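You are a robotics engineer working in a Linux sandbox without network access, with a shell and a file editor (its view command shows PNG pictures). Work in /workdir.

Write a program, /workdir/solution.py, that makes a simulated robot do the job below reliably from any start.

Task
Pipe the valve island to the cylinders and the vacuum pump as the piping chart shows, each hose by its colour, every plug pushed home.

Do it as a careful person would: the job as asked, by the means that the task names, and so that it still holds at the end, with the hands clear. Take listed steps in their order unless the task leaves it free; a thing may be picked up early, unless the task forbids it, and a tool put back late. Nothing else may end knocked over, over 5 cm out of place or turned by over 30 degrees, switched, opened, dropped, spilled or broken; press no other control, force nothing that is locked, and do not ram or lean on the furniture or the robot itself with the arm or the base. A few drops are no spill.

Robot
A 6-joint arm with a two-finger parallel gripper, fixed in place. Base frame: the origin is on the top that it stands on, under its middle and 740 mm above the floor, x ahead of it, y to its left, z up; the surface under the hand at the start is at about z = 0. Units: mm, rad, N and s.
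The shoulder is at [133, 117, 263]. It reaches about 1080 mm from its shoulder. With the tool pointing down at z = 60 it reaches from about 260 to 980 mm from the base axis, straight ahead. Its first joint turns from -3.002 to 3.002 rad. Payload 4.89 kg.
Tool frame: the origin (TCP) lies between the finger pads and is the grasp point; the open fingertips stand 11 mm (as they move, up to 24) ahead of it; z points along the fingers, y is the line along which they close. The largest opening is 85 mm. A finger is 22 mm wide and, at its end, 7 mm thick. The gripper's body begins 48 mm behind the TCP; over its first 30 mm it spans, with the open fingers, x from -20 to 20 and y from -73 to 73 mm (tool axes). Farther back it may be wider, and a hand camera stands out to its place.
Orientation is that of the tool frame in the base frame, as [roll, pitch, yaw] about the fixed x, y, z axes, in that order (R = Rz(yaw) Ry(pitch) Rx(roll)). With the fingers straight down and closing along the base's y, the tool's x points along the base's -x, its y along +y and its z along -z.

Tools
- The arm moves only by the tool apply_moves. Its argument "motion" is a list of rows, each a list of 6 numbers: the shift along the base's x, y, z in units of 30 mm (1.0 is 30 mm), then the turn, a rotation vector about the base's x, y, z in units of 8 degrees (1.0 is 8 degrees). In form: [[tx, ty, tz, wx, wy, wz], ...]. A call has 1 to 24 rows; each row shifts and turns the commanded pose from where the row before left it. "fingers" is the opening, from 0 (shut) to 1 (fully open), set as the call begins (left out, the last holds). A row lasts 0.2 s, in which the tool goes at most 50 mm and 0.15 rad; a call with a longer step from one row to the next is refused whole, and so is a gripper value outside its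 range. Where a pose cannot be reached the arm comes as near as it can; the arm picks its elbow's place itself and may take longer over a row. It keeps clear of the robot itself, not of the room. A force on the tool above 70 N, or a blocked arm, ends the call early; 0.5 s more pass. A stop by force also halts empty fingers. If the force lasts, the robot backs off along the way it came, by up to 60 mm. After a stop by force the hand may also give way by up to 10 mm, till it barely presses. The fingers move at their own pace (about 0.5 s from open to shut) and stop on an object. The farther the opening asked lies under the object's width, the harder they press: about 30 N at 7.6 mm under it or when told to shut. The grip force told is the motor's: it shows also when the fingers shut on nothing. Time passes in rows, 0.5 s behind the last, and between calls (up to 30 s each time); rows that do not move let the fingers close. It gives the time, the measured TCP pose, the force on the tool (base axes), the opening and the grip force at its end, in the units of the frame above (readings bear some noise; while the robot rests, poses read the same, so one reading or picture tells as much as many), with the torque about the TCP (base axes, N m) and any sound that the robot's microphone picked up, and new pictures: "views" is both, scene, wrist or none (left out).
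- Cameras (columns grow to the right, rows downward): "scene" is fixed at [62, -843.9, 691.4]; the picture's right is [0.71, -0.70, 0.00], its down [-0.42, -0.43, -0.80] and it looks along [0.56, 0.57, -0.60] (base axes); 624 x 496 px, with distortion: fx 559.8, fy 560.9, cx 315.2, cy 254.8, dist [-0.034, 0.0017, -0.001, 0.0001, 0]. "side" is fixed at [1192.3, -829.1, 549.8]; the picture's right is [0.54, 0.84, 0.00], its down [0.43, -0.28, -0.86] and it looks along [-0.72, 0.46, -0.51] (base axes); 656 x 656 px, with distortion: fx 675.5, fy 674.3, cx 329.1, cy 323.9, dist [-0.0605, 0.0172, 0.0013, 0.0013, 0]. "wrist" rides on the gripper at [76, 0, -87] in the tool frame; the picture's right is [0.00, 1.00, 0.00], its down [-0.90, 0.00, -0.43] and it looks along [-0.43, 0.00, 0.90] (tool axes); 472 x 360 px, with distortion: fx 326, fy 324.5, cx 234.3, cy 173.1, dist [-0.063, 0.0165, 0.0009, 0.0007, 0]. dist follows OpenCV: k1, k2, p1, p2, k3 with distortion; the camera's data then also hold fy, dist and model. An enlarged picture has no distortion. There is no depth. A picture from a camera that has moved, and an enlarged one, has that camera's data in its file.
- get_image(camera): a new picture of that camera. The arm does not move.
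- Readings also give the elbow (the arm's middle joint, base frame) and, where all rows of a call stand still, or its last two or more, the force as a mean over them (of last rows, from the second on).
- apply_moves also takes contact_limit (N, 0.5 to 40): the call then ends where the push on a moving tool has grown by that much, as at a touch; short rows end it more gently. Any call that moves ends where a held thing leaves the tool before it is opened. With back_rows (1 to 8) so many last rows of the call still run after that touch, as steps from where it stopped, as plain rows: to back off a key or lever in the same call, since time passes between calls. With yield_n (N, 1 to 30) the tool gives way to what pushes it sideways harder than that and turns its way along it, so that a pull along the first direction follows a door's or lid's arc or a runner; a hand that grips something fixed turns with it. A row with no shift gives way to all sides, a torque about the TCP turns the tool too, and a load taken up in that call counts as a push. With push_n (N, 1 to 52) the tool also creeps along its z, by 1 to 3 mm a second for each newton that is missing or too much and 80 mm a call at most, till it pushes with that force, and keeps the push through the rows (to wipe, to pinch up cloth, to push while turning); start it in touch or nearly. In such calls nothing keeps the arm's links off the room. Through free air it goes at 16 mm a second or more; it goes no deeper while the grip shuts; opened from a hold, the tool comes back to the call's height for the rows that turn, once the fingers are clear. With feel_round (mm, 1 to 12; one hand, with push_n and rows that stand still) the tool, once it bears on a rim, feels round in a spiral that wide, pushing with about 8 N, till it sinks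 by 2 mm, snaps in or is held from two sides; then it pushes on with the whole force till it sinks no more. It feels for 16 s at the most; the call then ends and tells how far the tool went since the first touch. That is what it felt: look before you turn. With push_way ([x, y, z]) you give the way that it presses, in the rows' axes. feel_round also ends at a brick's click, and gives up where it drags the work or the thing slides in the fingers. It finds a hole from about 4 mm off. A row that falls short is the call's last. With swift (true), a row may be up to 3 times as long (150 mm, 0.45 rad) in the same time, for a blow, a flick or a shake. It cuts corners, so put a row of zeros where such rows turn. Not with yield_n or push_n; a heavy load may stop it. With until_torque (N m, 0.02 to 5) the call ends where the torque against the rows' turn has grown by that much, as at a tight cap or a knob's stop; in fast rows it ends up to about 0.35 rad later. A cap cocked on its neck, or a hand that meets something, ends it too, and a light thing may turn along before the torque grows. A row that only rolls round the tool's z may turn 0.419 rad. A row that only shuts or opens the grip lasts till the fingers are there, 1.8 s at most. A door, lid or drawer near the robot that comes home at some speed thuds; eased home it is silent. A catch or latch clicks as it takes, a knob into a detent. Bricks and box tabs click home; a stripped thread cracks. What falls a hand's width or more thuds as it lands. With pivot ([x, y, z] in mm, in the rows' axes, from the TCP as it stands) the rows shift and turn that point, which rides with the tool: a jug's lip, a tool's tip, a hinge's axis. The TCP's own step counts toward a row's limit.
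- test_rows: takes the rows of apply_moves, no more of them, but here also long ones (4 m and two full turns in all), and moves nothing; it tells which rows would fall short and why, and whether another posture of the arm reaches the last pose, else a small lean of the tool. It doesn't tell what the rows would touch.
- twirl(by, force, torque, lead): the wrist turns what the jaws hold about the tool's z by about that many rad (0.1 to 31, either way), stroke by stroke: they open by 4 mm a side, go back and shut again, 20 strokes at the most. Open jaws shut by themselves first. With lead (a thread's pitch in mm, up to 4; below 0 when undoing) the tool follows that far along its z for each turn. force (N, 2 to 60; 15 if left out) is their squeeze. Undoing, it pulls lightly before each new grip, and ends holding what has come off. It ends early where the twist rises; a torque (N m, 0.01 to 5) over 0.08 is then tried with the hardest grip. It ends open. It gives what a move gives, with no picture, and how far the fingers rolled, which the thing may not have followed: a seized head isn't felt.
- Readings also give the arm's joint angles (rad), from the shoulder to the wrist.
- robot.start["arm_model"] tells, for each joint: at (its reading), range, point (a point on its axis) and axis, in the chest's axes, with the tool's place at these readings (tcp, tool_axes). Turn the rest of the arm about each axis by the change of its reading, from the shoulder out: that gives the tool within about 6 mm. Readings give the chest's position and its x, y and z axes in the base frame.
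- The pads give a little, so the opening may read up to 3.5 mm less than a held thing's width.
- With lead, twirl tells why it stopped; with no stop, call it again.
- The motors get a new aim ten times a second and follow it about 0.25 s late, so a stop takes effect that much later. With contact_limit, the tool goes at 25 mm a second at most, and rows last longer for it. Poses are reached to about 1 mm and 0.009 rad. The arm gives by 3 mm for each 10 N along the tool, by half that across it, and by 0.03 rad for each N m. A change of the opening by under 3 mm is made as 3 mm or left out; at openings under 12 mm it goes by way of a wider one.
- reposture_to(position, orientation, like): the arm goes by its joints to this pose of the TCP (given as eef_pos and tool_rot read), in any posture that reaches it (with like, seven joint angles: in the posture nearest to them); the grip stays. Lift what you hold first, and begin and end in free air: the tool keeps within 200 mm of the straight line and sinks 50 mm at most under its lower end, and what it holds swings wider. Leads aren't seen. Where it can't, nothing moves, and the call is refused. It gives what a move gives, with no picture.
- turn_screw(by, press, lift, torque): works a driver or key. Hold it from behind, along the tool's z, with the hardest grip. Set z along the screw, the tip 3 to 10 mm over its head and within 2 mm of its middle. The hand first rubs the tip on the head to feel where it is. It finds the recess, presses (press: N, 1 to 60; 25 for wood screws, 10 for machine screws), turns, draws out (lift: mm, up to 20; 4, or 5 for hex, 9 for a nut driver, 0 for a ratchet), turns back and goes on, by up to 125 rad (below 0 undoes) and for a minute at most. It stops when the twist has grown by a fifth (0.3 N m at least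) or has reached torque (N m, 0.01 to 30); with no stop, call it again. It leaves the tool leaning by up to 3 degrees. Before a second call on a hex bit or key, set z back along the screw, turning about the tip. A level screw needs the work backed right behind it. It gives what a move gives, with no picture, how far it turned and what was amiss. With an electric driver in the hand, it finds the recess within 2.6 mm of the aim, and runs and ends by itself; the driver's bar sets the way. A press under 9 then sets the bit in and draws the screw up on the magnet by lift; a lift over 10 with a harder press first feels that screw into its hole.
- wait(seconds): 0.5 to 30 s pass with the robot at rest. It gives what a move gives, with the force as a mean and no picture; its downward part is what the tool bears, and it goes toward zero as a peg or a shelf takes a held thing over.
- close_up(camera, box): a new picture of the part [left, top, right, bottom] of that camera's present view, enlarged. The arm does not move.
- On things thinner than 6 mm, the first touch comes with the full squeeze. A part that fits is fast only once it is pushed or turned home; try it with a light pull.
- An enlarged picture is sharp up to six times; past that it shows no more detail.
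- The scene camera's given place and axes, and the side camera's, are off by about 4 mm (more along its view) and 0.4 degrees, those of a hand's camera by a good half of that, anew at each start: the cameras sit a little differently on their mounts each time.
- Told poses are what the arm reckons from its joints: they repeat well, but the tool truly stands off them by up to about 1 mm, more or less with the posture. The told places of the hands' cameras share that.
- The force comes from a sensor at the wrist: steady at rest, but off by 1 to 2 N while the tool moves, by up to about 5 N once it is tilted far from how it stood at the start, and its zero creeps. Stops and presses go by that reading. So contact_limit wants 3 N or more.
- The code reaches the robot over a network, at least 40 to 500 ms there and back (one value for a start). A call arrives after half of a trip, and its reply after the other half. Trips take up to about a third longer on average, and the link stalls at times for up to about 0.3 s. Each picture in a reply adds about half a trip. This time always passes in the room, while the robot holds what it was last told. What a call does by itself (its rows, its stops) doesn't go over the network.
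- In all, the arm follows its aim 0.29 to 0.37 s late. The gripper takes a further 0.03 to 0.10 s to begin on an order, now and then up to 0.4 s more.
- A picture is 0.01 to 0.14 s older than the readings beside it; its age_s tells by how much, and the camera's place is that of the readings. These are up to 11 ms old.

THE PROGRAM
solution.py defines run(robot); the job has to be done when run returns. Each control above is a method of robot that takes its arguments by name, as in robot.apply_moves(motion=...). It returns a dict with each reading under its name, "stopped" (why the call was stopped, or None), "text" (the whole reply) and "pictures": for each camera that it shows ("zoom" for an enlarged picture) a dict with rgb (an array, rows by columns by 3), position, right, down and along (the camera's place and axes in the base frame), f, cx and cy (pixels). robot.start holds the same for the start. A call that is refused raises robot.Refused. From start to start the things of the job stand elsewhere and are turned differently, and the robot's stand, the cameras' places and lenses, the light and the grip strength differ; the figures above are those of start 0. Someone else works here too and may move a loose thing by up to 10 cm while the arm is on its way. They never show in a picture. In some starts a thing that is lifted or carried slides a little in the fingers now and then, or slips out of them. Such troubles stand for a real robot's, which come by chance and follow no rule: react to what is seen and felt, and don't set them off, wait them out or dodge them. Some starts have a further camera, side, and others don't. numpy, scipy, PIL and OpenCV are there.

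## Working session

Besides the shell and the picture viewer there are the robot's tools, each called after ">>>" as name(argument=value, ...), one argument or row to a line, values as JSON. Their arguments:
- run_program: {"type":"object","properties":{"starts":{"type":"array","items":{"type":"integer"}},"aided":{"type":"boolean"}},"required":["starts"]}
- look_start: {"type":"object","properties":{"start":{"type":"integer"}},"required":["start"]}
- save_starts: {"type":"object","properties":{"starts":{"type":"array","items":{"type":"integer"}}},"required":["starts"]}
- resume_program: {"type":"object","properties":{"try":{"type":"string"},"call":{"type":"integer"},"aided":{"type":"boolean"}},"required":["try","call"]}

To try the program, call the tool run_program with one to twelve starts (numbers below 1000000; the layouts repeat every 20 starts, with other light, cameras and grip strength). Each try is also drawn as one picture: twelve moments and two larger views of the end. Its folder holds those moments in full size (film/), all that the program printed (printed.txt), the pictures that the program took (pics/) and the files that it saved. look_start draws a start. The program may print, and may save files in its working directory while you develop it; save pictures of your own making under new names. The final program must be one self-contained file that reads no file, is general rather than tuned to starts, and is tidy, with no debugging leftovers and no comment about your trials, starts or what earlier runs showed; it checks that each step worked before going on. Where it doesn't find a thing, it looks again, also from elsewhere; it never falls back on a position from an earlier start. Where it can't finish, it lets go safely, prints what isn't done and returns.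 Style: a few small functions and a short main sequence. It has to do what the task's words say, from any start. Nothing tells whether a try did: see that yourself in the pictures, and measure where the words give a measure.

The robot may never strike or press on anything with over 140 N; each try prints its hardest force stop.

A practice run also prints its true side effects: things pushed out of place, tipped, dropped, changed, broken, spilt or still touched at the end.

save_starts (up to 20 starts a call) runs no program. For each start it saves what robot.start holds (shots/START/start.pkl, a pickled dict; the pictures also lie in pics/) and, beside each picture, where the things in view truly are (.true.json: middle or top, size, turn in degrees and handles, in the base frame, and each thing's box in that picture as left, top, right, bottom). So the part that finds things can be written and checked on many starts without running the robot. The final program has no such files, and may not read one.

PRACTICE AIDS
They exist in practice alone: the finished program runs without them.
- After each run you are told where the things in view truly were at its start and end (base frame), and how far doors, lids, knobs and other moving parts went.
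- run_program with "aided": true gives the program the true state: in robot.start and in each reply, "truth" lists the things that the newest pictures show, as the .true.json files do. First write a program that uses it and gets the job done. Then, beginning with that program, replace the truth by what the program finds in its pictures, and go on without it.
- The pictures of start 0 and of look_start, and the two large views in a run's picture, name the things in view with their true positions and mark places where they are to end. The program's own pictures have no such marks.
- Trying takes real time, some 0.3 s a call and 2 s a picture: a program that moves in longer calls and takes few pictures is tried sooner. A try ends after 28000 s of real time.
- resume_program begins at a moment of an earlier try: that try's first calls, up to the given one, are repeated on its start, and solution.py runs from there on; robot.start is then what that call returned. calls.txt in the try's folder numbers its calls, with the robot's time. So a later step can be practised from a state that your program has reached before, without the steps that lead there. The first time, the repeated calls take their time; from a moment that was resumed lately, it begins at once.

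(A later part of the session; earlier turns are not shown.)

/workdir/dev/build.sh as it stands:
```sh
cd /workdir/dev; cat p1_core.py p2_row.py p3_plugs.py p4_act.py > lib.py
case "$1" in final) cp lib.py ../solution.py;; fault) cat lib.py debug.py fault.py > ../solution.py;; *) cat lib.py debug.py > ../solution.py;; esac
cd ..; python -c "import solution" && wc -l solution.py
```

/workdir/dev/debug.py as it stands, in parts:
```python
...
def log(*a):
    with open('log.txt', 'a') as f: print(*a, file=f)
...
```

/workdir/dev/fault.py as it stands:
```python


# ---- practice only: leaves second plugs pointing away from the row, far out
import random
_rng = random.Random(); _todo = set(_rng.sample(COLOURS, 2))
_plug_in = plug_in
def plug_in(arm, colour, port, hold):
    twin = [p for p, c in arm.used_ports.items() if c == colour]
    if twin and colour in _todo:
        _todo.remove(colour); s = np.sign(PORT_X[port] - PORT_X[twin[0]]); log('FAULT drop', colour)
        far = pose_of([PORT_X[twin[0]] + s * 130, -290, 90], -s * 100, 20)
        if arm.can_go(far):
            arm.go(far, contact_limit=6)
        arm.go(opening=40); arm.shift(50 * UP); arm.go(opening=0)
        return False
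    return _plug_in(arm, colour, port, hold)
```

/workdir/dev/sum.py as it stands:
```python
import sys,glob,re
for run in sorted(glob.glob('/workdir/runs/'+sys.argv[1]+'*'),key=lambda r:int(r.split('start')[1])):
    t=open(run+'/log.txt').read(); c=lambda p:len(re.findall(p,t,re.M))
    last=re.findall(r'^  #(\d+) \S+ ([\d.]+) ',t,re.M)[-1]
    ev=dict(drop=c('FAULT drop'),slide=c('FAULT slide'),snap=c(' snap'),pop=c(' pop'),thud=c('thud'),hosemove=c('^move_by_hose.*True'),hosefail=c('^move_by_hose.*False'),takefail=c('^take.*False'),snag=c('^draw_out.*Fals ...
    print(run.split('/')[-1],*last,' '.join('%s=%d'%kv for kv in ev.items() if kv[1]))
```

>>> run_program(
  starts=[131,136,137,139,146,149],
)

```text
start 131: the program ran to its end; ended at 428 s after 202 calls; force stops 0; side effects: none; picture: runs/024_start131/film.png
truly, at the start (base frame, mm): blue air hose middle [234.0, -408.0, 4.0]; blue hose plug middle [156.0, -313.0, 9.0], turned 21.0 degrees; blue hose plug middle [231.0, -285.0, 9.0], turned 21.0 degrees; red air hose middle [349.0, -432.0, 4.0]; red hose plug middle [349.0, -310.0, 9.0], turned -19.0 degrees; red hose plug middle [425.0, -336.0, 9.0], turned -19.0 degrees; green air hose middle [462.0, -381.0, 4.0]; green hose plug middle [483.0, -258.0, 9.0], turned -31.0 degrees; green hose plug middle [552.0, -300.0, 9.0], turned -31.0 degrees; yellow air hose middle [745.0, -378.0, 4.0]; yellow hose plug middle [642.0, -314.0, 9.0], turned 38.0 degrees; yellow hose plug middle [703.0, -263.0, 9.0], turned 40.0 degrees; black air hose middle [808.0, -440.0, 7.0]; black hose plug middle [813.0, -320.0, 10.0], turned -20.0 degrees; black hose plug middle [875.0, -338.0, 10.0], turned -16.0 degrees
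truly, at the end (base frame, mm): blue air hose middle [343.0, -305.0, 35.0]; blue hose plug middle [230.0, -202.0, 50.0], turned 0.0 degrees; blue hose plug middle [455.0, -202.0, 50.0], turned -1.0 degrees; red air hose middle [359.0, -314.0, 27.0]; red hose plug middle [310.0, -202.0, 50.0], turned 0.0 degrees; red hose plug middle [410.0, -202.0, 50.0], turned 0.0 degrees; green air hose middle [616.0, -313.0, 27.0]; green hose plug middle [545.0, -202.0, 50.0], turned 0.0 degrees; green hose plug middle [680.0, -202.0, 50.0], turned 0.0 degrees; yellow air hose middle [626.0, -299.0, 32.0]; yellow hose plug middle [500.0, -202.0, 50.0], turned 1.0 degrees; yellow hose plug middle [750.0, -202.0, 50.0], turned -1.0 degrees; black air hose middle [710.0, -303.0, 36.0]; black hose plug middle [590.0, -202.0, 50.0], turned 1.0 degrees; black hose plug middle [830.0, -202.0, 50.0], turned 0.0 degrees; piping chart middle [525.0, 50.0, 133.0], turned -5.0 degrees

start 136: the program ran to its end; ended at 473 s after 219 calls; force stops 0; side effects: none; picture: runs/024_start136/film.png
truly, at the start (base frame, mm): blue air hose middle [277.0, -440.0, 4.0]; blue hose plug middle [175.0, -371.0, 9.0], turned 37.0 degrees; blue hose plug middle [239.0, -323.0, 9.0], turned 37.0 degrees; red air hose middle [474.0, -495.0, 4.0]; red hose plug middle [371.0, -434.0, 9.0], turned 38.0 degrees; red hose plug middle [426.0, -380.0, 9.0], turned 41.0 degrees; green air hose middle [526.0, -478.0, 8.0]; green hose plug middle [525.0, -358.0, 10.0], turned -20.0 degrees; green hose plug middle [598.0, -378.0, 10.0], turned -17.0 degrees; yellow air hose middle [703.0, -448.0, 4.0]; yellow hose plug middle [659.0, -334.0, 9.0], turned 2.0 degrees; yellow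 hose plug middle [739.0, -332.0, 9.0], turned 2.0 degrees; black air hose middle [886.0, -536.0, 4.0]; black hose plug middle [833.0, -426.0, 9.0], turned 7.0 degrees; black hose plug middle [913.0, -417.0, 9.0], turned 7.0 degrees
truly, at the end (base frame, mm): blue air hose middle [393.0, -405.0, 34.0]; blue hose plug middle [280.0, -302.0, 50.0], turned 0.0 degrees; blue hose plug middle [505.0, -302.0, 50.0], turned -1.0 degrees; red air hose middle [410.0, -414.0, 27.0]; red hose plug middle [360.0, -302.0, 50.0], turned 0.0 degrees; red hose plug middle [460.0, -302.0, 50.0], turned 0.0 degrees; green air hose middle [662.0, -413.0, 29.0]; green hose plug middle [595.0, -302.0, 50.0], turned 0.0 degrees; green hose plug middle [730.0, -302.0, 50.0], turned 0.0 degrees; yellow air hose middle [675.0, -400.0, 33.0]; yellow hose plug middle [550.0, -302.0, 50.0], turned 1.0 degrees; yellow hose plug middle [800.0, -302.0, 50.0], turned -1.0 degrees; black air hose middle [760.0, -403.0, 37.0]; black hose plug middle [640.0, -302.0, 50.0], turned 0.0 degrees; black hose plug middle [880.0, -302.0, 50.0], turned 0.0 degrees; piping chart middle [553.0, -38.0, 133.0], turned 3.0 degrees

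start 137: the program ran to its end; ended at 497 s after 238 calls; force stops 0; side effects: none; picture: runs/024_start137/film.png
truly, at the start (base frame, mm): blue air hose middle [316.0, -542.0, 6.0]; blue hose plug middle [280.0, -427.0, 9.0], turned -2.0 degrees; blue hose plug middle [354.0, -425.0, 10.0], turned -1.0 degrees; red air hose middle [369.0, -457.0, 4.0]; red hose plug middle [322.0, -344.0, 9.0], turned 3.0 degrees; red hose plug middle [402.0, -340.0, 9.0], turned 4.0 degrees; green air hose middle [525.0, -511.0, 6.0]; green hose plug middle [449.0, -424.0, 10.0], turned 21.0 degrees; green hose plug middle [496.0, -393.0, 10.0], turned 31.0 degrees; yellow air hose middle [558.0, -573.0, 4.0]; yellow hose plug middle [505.0, -463.0, 9.0], turned 6.0 degrees; yellow hose plug middle [584.0, -453.0, 9.0], turned 7.0 degrees; black air hose middle [886.0, -519.0, 4.0]; black hose plug middle [807.0, -425.0, 9.0], turned 21.0 degrees; black hose plug middle [881.0, -396.0, 9.0], turned 21.0 degrees
truly, at the end (base frame, mm): blue air hose middle [342.0, -405.0, 34.0]; blue hose plug middle [230.0, -302.0, 50.0], turned 1.0 degrees; blue hose plug middle [455.0, -302.0, 50.0], turned -1.0 degrees; red air hose middle [360.0, -414.0, 26.0]; red hose plug middle [310.0, -302.0, 49.0], turned 0.0 degrees; red hose plug middle [410.0, -302.0, 50.0], turned 0.0 degrees; green air hose middle [613.0, -413.0, 28.0]; green hose plug middle [545.0, -302.0, 50.0], turned 0.0 degrees; green hose plug middle [680.0, -302.0, 50.0], turned 0.0 degrees; yellow air hose middle [623.0, -400.0, 33.0]; yellow hose plug middle [500.0, -302.0, 50.0], turned 0.0 degrees; yellow hose plug middle [749.0, -302.0, 50.0], turned -2.0 degrees; black air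 hose middle [709.0, -403.0, 35.0]; black hose plug middle [590.0, -302.0, 50.0], turned 1.0 degrees; black hose plug middle [829.0, -302.0, 50.0], turned -2.0 degrees

start 139: the program ran to its end; ended at 569 s after 251 calls; force stops 0; side effects: none; picture: runs/024_start139/film.png
truly, at the start (base frame, mm): blue air hose middle [276.0, -469.0, 4.0]; blue hose plug middle [248.0, -350.0, 9.0], turned -6.0 degrees; blue hose plug middle [328.0, -358.0, 9.0], turned -6.0 degrees; red air hose middle [451.0, -499.0, 4.0]; red hose plug middle [380.0, -399.0, 9.0], turned 16.0 degrees; red hose plug middle [457.0, -376.0, 9.0], turned 16.0 degrees; green air hose middle [610.0, -497.0, 6.0]; green hose plug middle [558.0, -383.0, 9.0], turned 7.0 degrees; green hose plug middle [641.0, -381.0, 9.0], turned 6.0 degrees; yellow air hose middle [695.0, -525.0, 6.0]; yellow hose plug middle [703.0, -408.0, 10.0], turned -25.0 degrees; yellow hose plug middle [778.0, -429.0, 10.0], turned -24.0 degrees; black air hose middle [918.0, -489.0, 4.0]; black hose plug middle [926.0, -367.0, 9.0], turned -23.0 degrees; black hose plug middle [1000.0, -398.0, 9.0], turned -23.0 degrees; piping chart middle [609.0, -40.0, 133.0], turned -6.0 degrees
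truly, at the end (base frame, mm): blue air hose middle [444.0, -403.0, 30.0]; blue hose plug middle [330.0, -302.0, 50.0], turned 1.0 degrees; blue hose plug middle [555.0, -302.0, 50.0], turned 0.0 degrees; red air hose middle [460.0, -415.0, 31.0]; red hose plug middle [410.0, -302.0, 50.0], turned 0.0 degrees; red hose plug middle [510.0, -302.0, 50.0], turned 0.0 degrees; green air hose middle [712.0, -413.0, 27.0]; green hose plug middle [645.0, -302.0, 50.0], turned 0.0 degrees; green hose plug middle [780.0, -302.0, 50.0], turned 0.0 degrees; yellow air hose middle [725.0, -400.0, 36.0]; yellow hose plug middle [600.0, -302.0, 50.0], turned 1.0 degrees; yellow hose plug middle [850.0, -302.0, 50.0], turned 0.0 degrees; black air hose middle [808.0, -403.0, 37.0]; black hose plug middle [690.0, -302.0, 50.0], turned 0.0 degrees; black hose plug middle [929.0, -302.0, 50.0], turned -3.0 degrees; piping chart middle [609.0, -40.0, 133.0], turned -6.0 degrees

start 146: the program ran to its end; ended at 497 s after 223 calls; force stops 0; side effects: none; picture: runs/024_start146/film.png
truly, at the start (base frame, mm): blue air hose middle [-3.0, -490.0, 4.0]; blue hose plug middle [28.0, -371.0, 9.0], turned -34.0 degrees; blue hose plug middle [95.0, -416.0, 9.0], turned -34.0 degrees; red air hose middle [322.0, -533.0, 4.0]; red hose plug middle [245.0, -438.0, 9.0], turned 20.0 degrees; red hose plug middle [320.0, -411.0, 9.0], turned 20.0 degrees; green air hose middle [383.0, -459.0, 4.0]; green hose plug middle [334.0, -338.0, 9.0], turned -12.0 degrees; green hose plug middle [412.0, -354.0, 9.0], turned -12.0 degrees; yellow air hose middle [541.0, -493.0, 4.0]; yellow hose plug middle [539.0, -371.0, 9.0], turned -18.0 degrees; yellow hose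 plug middle [615.0, -396.0, 9.0], turned -18.0 degrees; black air hose middle [741.0, -475.0, 4.0]; black hose plug middle [684.0, -367.0, 9.0], turned 9.0 degrees; black hose plug middle [763.0, -354.0, 9.0], turned 9.0 degrees
truly, at the end (base frame, mm): blue air hose middle [244.0, -403.0, 30.0]; blue hose plug middle [130.0, -302.0, 50.0], turned 1.0 degrees; blue hose plug middle [355.0, -302.0, 50.0], turned -1.0 degrees; red air hose middle [259.0, -415.0, 32.0]; red hose plug middle [210.0, -302.0, 50.0], turned 0.0 degrees; red hose plug middle [310.0, -302.0, 50.0], turned 0.0 degrees; green air hose middle [534.0, -410.0, 31.0]; green hose plug middle [445.0, -302.0, 50.0], turned 0.0 degrees; green hose plug middle [580.0, -302.0, 50.0], turned -1.0 degrees; yellow air hose middle [526.0, -400.0, 34.0]; yellow hose plug middle [400.0, -302.0, 50.0], turned 1.0 degrees; yellow hose plug middle [650.0, -302.0, 50.0], turned 0.0 degrees; black air hose middle [609.0, -403.0, 37.0]; black hose plug middle [490.0, -302.0, 50.0], turned 0.0 degrees; black hose plug middle [730.0, -302.0, 50.0], turned -1.0 degrees; piping chart middle [520.0, -40.0, 133.0], turned 3.0 degrees

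start 149: the program ran to its end; ended at 435 s after 202 calls; force stops 0; side effects: none; picture: runs/024_start149/film.png
truly, at the start (base frame, mm): blue air hose middle [341.0, -486.0, 4.0]; blue hose plug middle [270.0, -386.0, 9.0], turned 16.0 degrees; blue hose plug middle [347.0, -364.0, 9.0], turned 16.0 degrees; red air hose middle [568.0, -440.0, 4.0]; red hose plug middle [533.0, -325.0, 9.0], turned -2.0 degrees; red hose plug middle [613.0, -325.0, 9.0], turned -3.0 degrees; green air hose middle [587.0, -438.0, 6.0]; green hose plug middle [591.0, -317.0, 9.0], turned -20.0 degrees; green hose plug middle [650.0, -337.0, 9.0], turned -13.0 degrees; yellow air hose middle [762.0, -463.0, 4.0]; yellow hose plug middle [742.0, -346.0, 9.0], turned -11.0 degrees; yellow hose plug middle [821.0, -352.0, 9.0], turned -12.0 degrees; black air hose middle [868.0, -488.0, 4.0]; black hose plug middle [869.0, -362.0, 9.0], turned -17.0 degrees; black hose plug middle [941.0, -394.0, 9.0], turned -18.0 degrees; piping chart middle [461.0, 0.0, 133.0], turned 3.0 degrees
truly, at the end (base frame, mm): blue air hose middle [443.0, -355.0, 35.0]; blue hose plug middle [330.0, -252.0, 50.0], turned 1.0 degrees; blue hose plug middle [555.0, -252.0, 50.0], turned -1.0 degrees; red air hose middle [460.0, -364.0, 27.0]; red hose plug middle [410.0, -252.0, 50.0], turned 0.0 degrees; red hose plug middle [510.0, -252.0, 50.0], turned 0.0 degrees; green air hose middle [713.0, -363.0, 27.0]; green hose plug middle [645.0, -252.0, 50.0], turned 0.0 degrees; green hose plug middle [780.0, -252.0, 50.0], turned 0.0 degrees; yellow air hose middle [725.0, -349.0, 32.0]; yellow hose plug middle [600.0, -252.0, 50.0], turned 0.0 degrees; yellow hose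 plug middle [849.0, -252.0, 50.0], turned -2.0 degrees; black air hose middle [810.0, -353.0, 37.0]; black hose plug middle [690.0, -252.0, 50.0], turned 0.0 degrees; black hose plug middle [930.0, -252.0, 50.0], turned -1.0 degrees
```

```bash
cd /workdir; python dev/sum.py 024; python - <<'E'
import re,glob,numpy as np
for r in sorted(glob.glob('/workdir/runs/024*')):
    t=open(r+'/log.txt').read()
    g=dict(re.findall(r'^gap_at \(\. (\S) \w+\) -> (\S+)',t,re.M))
    print(r[-5:],' '.join('%5s'%g[p][:5] for p in 'AB12345CDE'),t.count('guess_row'),re.findall(r'   frame (.*)',t)[-1])
E
```

```text
024_start131 202 427.8 snap=10 insp=1
024_start136 219 472.6 snap=10 hosemove=1 insp=1
024_start137 238 497.1 snap=10 hosemove=1 press=3 insp=1
024_start139 251 569.0 snap=10 hosemove=1 press=2 insp=3
024_start146 223 497.1 snap=10 hosemove=1 insp=1
024_start149 202 434.5 snap=10 insp=1
rt131 -0.40 -1.08 -0.53 -0.70 -0.77  0.40 -0.25 -1.03 -0.86 -0.43 1 [498.65, -188.57, -0.03] mount [-0.61, -2.22, -1.35, 0.17, -0.11, -0.27]
rt136  0.05 -0.53 -0.65 -1.46 -0.65 -0.24 -0.60 -0.46 -0.48  0.15 1 [548.83, -290.56, -0.01] mount [-0.86, 1.36, -0.67, 0.15, -0.29, -0.25]
rt137  0.40 -0.46 -0.26 -0.81 -0.32  0.29 -0.34 -0.82 -0.68  0.17 1 [500.22, -290.64, -0.1] mount [0.03, -1.76, -0.04, 0.24, -0.29, -0.1]
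rt139 -0.46 -1.49 -0.69 -1.20 -0.50  0.03 -0.42 -0.91 -0.60  0.29 1 [600.33, -289.03, 0.05] mount [0.03, 0.01, -3.43, 0.38, -0.7, 0.29]
rt146 -0.22 -1.32 -0.44 -1.24 -0.69 -0.12 -0.29 -0.63 -0.74 -0.13 1 [398.63, -290.11, -0.01] mount [1.01, -1.39, 0.21, 0.39, 0.02, -0.17]
rt149 -0.33 -1.56 -0.17 -0.96 -0.48  0.12 -0.38 -0.84 -0.34  0.05 1 [599.36, -241.22, 0.02] mount [0.67, -0.66, 0.21, 0.13, -0.01, 0.02]
```

```bash
cd /workdir; for s in 137 139; do echo == $s; grep -n -B14 '^press_from' runs/024_start$s/log.txt | grep -E 'push_home|press_from|plug_in_hand' | cut -c1-165 | grep -vE 'w 2[78]\.' ; done
```

```text
== 137
34-plug_in_hand (. . green ([ 1.4  0.  21.2] [..])) -> ([ 1.   0.  21.2] [..])
35-  #29 plug_in/push_home 58.4 [180.2 -45.2  67.7  -0.2  29.2   0.2] F [1.5, -0.3, -1.1] w 18.8   
36-  #30 plug_in/push_home 60.0 [180.1 -31.   68.1  -0.3  28.2  -0. ] F [0.9, -6.3, -1.5] w 18.8   
37-  #31 plug_in/push_home 63.2 [179.7 -19.7  70.   -0.1  26.9  -0.3] F [1.4, -1.8, -0.9] w 18.8 stopped in row 13: the force on the tool  
42-  #37 push_home/press_from_behind 71.5 [180.  -54.   66.6   0.   10.3   0.1] F [0.6, 0.1, 0.1] w 13.5   
43-  #38 push_home/press_from_behind 75.2 [180.3 -40.8  68.6  -0.    8.   -0.2] F [0.8, -2.3, -0.1] w 14.0 stopped in row 15: the force on the tool snap 
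46:press_from_behind (. C 7) -> None
143-plug_in_hand (. . yellow ([ 1.3  0.  20.9] [..])) -> ([ 1.1 -0.  20.8] [..])
144-  #108 plug_in/push_home 215.2 [ -0.1 -44.6  67.    0.2  29.1  -0.1] F [1.2, -0.8, -0.7] w 18.8   
145-  #109 plug_in/push_home 216.7 [ -0.1 -31.2  67.9  -0.2  28.8   0.1] F [1.0, -8.2, -2.6] w 18.8   
146-  #110 plug_in/push_home 219.9 [  0.  -20.3  69.5   0.   28.6   0.1] F [1.3, -2.1, 0.7] w 18.8 stopped in row 13: the force on the tool  
151-  #116 push_home/press_from_behind 228.5 [  0.1 -54.5  66.8   0.1  10.   -0.1] F [0.1, -0.4, 0.2] w 13.5   
152-  #117 push_home/press_from_behind 232.1 [  0.2 -40.7  66.8  -0.    7.8  -0.2] F [0.3, -2.9, -1.0] w 14.0 stopped in row 15: the force on the tool snap 
155:press_from_behind (. 3 7) -> None
299-plug_in_hand (. . black ([ 1.  -0.  21.6] [..])) -> ([ 0.4  0.  22.1] [..])
300-  #220 plug_in/push_home 459.0 [327.  -44.5  69.6  -0.1  28.8 -10.1] F [1.1, -0.2, -1.3] w 18.8   
301-  #221 plug_in/push_home 460.5 [326.8 -31.1  68.6   0.3  28.9  -9.9] F [2.4, -5.5, -3.2] w 18.8   
302-  #222 plug_in/push_home 463.8 [326.1 -20.2  70.6   0.4  28.7 -10.2] F [1.4, -2.4, -0.6] w 18.8 stopped in row 14: the force on the tool  
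307-  #228 push_home/press_from_behind 474.2 [330.1 -54.7  67.6  -0.3  10.   -0. ] F [0.3, -0.4, 0.0] w 13.5   
308-  #229 push_home/press_from_behind 478.0 [329.9 -41.   69.2  -0.8   8.   -0.5] F [0.9, -2.5, -0.9] w 14.5 stopped in row 16: the force on the tool snap 
311:press_from_behind (. E 7) -> None
== 139
322-  #228 inspect/press_from_behind 514.0 [326.7 -54.4  66.5  -0.3   9.8 -10. ] F [-0.3, -1.3, 0.3] w 13.9   
323-  #229 inspect/press_from_behind 517.6 [326.9 -42.3  67.4  -0.8   7.5 -10.5] F [1.2, -4.0, -0.2] w 14.3 stopped in row 15: the force on the tool  
326:press_from_behind (. E 7.31) -> None
358-  #241 inspect/press_from_behind 544.7 [327.  -54.6  67.4  -0.   10.1 -10. ] F [0.1, -1.3, 0.2] w 13.9   
359-  #242 inspect/press_from_behind 548.4 [327.3 -42.6  67.4  -0.5   7.7 -10.2] F [1.0, -3.7, -0.9] w 13.9 stopped in row 15: the force on the tool  
362:press_from_behind (. E 7.51) -> None
```

```bash
cd /workdir; sed -n '262,400p' runs/024_start139/log.txt | grep -vE '^fit_plug|^gap_at \(\. [^E]' | cut -c1-175; grep -E '^fit_plug \(\. \[330' runs/024_start139/log.txt | cut -c1-120
```

```text
  #194 fetch/plug_in 440.3 [ 90.  -82.2  85.2   0.1  29.9   0.2] F [-0.2, -1.3, 0.0] w 18.7   
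plug_in_hand (. . black ([ 0.8  0.  23.2] [..])) -> ([ 1.  -0.  22.8] [..])
  #196 plug_in/push_home 444.1 [ 89.9 -43.3  70.6  -0.3  21.8  -0.1] F [-0.5, -1.2, -0.1] w 18.7   
  #197 plug_in/push_home 445.8 [ 90.  -29.1  70.6   0.2  21.2  -0.1] F [1.0, -9.6, -3.3] w 18.7   
  #198 plug_in/push_home 449.0 [ 89.9 -19.3  71.8   0.   20.7  -0.2] F [-0.2, -3.5, -1.7] w 18.7 stopped in row 13: the force on the tool snap 
  #199 plug_in/push_home 450.2 [ 90.  -19.7  71.1   0.4  21.5  -0.4] F [0.1, -1.7, 0.3] w 27.5   
  #200 plug_in/push_home 452.1 [ 89.9 -35.4 113.    0.4  21.5  -0.4] F [0.1, -1.2, -0.5] w 27.5   
push_home (. 5 [ 90.  -23.8  70.9  -0.1  21.6   0. ]) -> True
plug_in (. black 5 ([ 0.8  0.  23.2] [..])) -> True
  #202 survey/look_at 456.7 [ 283.2 -173.7  216.   -85.3   30.     0.3] F [0.2, -0.6, -0.6] w 85.3   
survey (. black (E) ()) -> (((black [ 295.1 -124.5    9. ] -60 0.96 0.00 0) E))
  #204 look_closely/look_at 460.0 [ 245.1 -152.7  100.3  -59.9   30.    -0.3] F [0.1, -1.1, -0.6] w 85.3   
look_closely (. (black [ 295.1 -124.5    9. ] -60 0.96 0.00 0)) -> (. (black [ 295.3 -122.8    9. ] -59.25 0.98 0.78 0.00))
plan_body_grip (. . (black [ 295.3 -122.8    9. ] -59.25 0.98 0.78 0.00) 25) -> ([ 285.4 -128.7   26.9  -59.2   30.     0. ] 29)
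  #207 fetch/take 465.2 [ 285.1 -128.4   90.   -59.4   30.     0.3] F [0.1, -1.0, -0.5] w 29.6   
  #208 fetch/take 468.9 [ 285.7 -129.1   27.5  -59.    30.    -0.1] F [0.0, -1.0, -0.7] w 29.6   
  #209 fetch/take 470.2 [ 285.7 -129.1   27.6  -59.    30.    -0.1] F [-0.3, -0.9, -0.2] w 18.7   
take (. [ 285.4 -128.7   26.9  -59.2   30.     0. ] 29 (17 20.50)) -> True
  #210 fetch/draw_out 474.3 [ 285.3 -128.6   99.1  -59.    30.    -0.1] F [0.0, -1.0, -0.9] w 18.7   
draw_out (. [0 0 0]) -> True
  #212 fetch/plug_in 478.9 [320.  -82.2  81.4  -0.4  30.5 -30.1] F [-0.4, -0.5, -0.8] w 18.7   
plug_in_hand (. . black ([ 0.6 -0.  21.8] [..])) -> ([ 1.   0.  22.3] [..])
  #214 plug_in/push_home 482.6 [320.5 -45.7  66.5   1.3  29.2 -30. ] F [-0.6, -1.0, -0.9] w 18.7   
  #215 plug_in/push_home 484.3 [320.8 -31.9  65.7   0.8  29.5 -29.8] F [-0.5, -6.6, -0.9] w 18.7   
  #216 plug_in/push_home 487.3 [320.  -25.   66.6   0.2  28.3 -30.1] F [0.4, -1.9, -0.4] w 18.7 stopped in row 12: the force on the tool snap 
  #217 plug_in/push_home 488.5 [320.  -25.   66.5   0.2  28.4 -30.1] F [-0.2, -1.1, -0.6] w 27.5   
  #218 plug_in/push_home 490.3 [300.4 -46.5 101.1   0.1  28.4 -30.1] F [0.0, -1.1, -0.8] w 27.5   
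push_home (. E [320.7 -26.5  66.4   0.8  29.6 -30. ]) -> True
plug_in (. black E ([ 0.6 -0.  21.8] [..])) -> True
  #220 inspect/look_at 494.8 [-230.2  -77.2  132.4    0.1   45.    -0.3] F [-0.1, -0.7, 0.3] w 85.3   
  #222 inspect/look_at 499.1 [  0.2 -76.5 133.3   0.1  44.8   0.3] F [-0.5, -1.0, 0.1] w 85.3   
  #224 inspect/look_at 504.4 [230.8 -72.5 132.3 -20.1  45.2   0.2] F [-0.6, -0.8, -0.8] w 85.3   
gap_at (. E black) -> 7.31
  #226 inspect/press_from_behind 509.9 [319.3 -54.6 110.7   0.2   9.8 -10.1] F [0.1, -1.3, 0.1] w 27.9   
  #227 inspect/press_from_behind 512.7 [326.8 -54.3  66.5  -0.3   9.8 -10.1] F [0.1, -1.1, 0.2] w 27.9   
  #228 inspect/press_from_behind 514.0 [326.7 -54.4  66.5  -0.3   9.8 -10. ] F [-0.3, -1.3, 0.3] w 13.9   
  #229 inspect/press_from_behind 517.6 [326.9 -42.3  67.4  -0.8   7.5 -10.5] F [1.2, -4.0, -0.2] w 14.3 stopped in row 15: the force on the tool  
  #230 inspect/press_from_behind 518.9 [326.9 -44.7  67.6  -0.9   8.2 -10.3] F [0.1, -1.2, 0.2] w 27.9   
  #231 inspect/press_from_behind 520.7 [318.7 -54.9 111.9   0.3   9.7 -10.1] F [0.2, -1.2, -0.3] w 27.9   
press_from_behind (. E 7.31) -> None
inspect (.) -> {'5', 'C', '4', 'D', '2', '3', 'A', 'B', '1'}
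== (. green (4 C))
== (. red (B 1))
== (. yellow (3 D))
== (. blue (A 2))
== (. black (5 E))
  #233 inspect/look_at 525.5 [-230.   -77.1  132.6   -0.3   45.3    0.1] F [-0.1, -1.1, 0.2] w 84.7   
  #235 inspect/look_at 529.5 [ -0.4 -76.9 132.8   0.2  44.9   0.1] F [-0.4, -1.0, 0.2] w 84.7   
  #237 inspect/look_at 535.0 [231.6 -72.2 132.8 -20.   45.   -0.3] F [-0.5, -1.0, -0.3] w 84.7   
gap_at (. E black) -> 7.51
  #239 inspect/press_from_behind 540.7 [318.6 -55.7 111.    0.   10.1  -9.9] F [0.2, -1.2, 0.1] w 27.9   
  #240 inspect/press_from_behind 543.5 [327.1 -54.5  67.4  -0.   10.1 -10. ] F [0.5, -1.1, 0.2] w 27.9   
  #241 inspect/press_from_behind 544.7 [327.  -54.6  67.4  -0.   10.1 -10. ] F [0.1, -1.3, 0.2] w 13.9   
  #242 inspect/press_from_behind 548.4 [327.3 -42.6  67.4  -0.5   7.7 -10.2] F [1.0, -3.7, -0.9] w 13.9 stopped in row 15: the force on the tool  
  #243 inspect/press_from_behind 549.6 [326.5 -45.4  67.7  -0.6   8.3 -10. ] F [0.3, -1.0, 0.0] w 27.9   
  #244 inspect/press_from_behind 551.3 [319.2 -54.6 111.3  -0.    9.8 -10.3] F [0.3, -1.2, -0.1] w 27.9   
press_from_behind (. E 7.51) -> None
inspect (.) -> {'5', 'C', '4', 'D', '2', '3', 'A', 'B', '1'}
== (. green (4 C))
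== (. red (B 1))
== (. yellow (3 D))
== (. blue (A 2))
== (. black (5 E))
  #246 inspect/look_at 556.1 [-230.7  -76.8  132.1    0.2   45.1   -0.2] F [-0.1, -0.9, 0.0] w 85.3   
  #248 inspect/look_at 560.2 [ -0.1 -76.4 132.4   0.   45.    0.1] F [-0.8, -0.9, 0.2] w 85.3   
  #250 inspect/look_at 565.8 [231.4 -72.1 133.3 -20.1  45.1   0.2] F [-0.3, -0.8, -0.4] w 85.3   
gap_at (. E black) -> 0.29
inspect (.) -> {'5', 'C', '4', 'D', '2', '3', 'A', 'B', '1', 'E'}
  #251 stand_clear/rise_to 569.0 [231.5 -71.9 250.1 -20.2  45.1   0.2] F [-0.2, -1.0, -0.2] w 85.3   
cpu 82.695804079
fit_plug (. [330.  -14.5  50. ]) -> ([329.1 -21.8  49.9] [-6.   3.7] 0.33)
fit_plug (. [330.  -14.5  50. ]) -> ([328.7 -22.   50.1] [-6.1  2.8] 0.34)
fit_plug (. [330.  -14.5  50. ]) -> ([330.1 -14.8  50. ] [-5.3  0.5] 0.33)
```

```bash
cd /workdir; sh dev/build.sh final; grep -nE "open\(|pickle|truth|debug|log\(|TODO|start [0-9]" solution.py; awk 'length>120' solution.py | wc -l; python - <<'E'
import ast,re
s=open('/workdir/solution.py').read(); t=ast.parse(s)
for n in ast.walk(t):
    if isinstance(n,ast.FunctionDef) and len(re.findall(r'\b'+n.name+r'\b',s))<2: print('unused',n.name)
for n in set(re.findall(r'\b[A-Z_]{3,}\b',s)):
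    if len(re.findall(r'\b'+n+r'\b',s))<2: print('unused',n)
print(sorted((n.end_lineno-n.lineno+1,n.name) for n in ast.walk(t) if isinstance(n,ast.FunctionDef))[-5:])
E
md5sum solution.py
```

```text
920 solution.py
372:    r, g, b = np.log(rgb).transpose(2, 0, 1)
0
unused run
unused MORPH_ELLIPSE
unused INTER_NEAREST
unused TM_CCOEFF_NORMED
unused MORPH_CLOSE
unused CDE
unused INTER_LINEAR
[(22, 'outline_fits'), (25, 'fit_plug'), (27, 'guess_row'), (27, 'plug_edges'), (29, 'plug_in')]
dccc512499ab3b7d71eb0265d30c9553  solution.py
```

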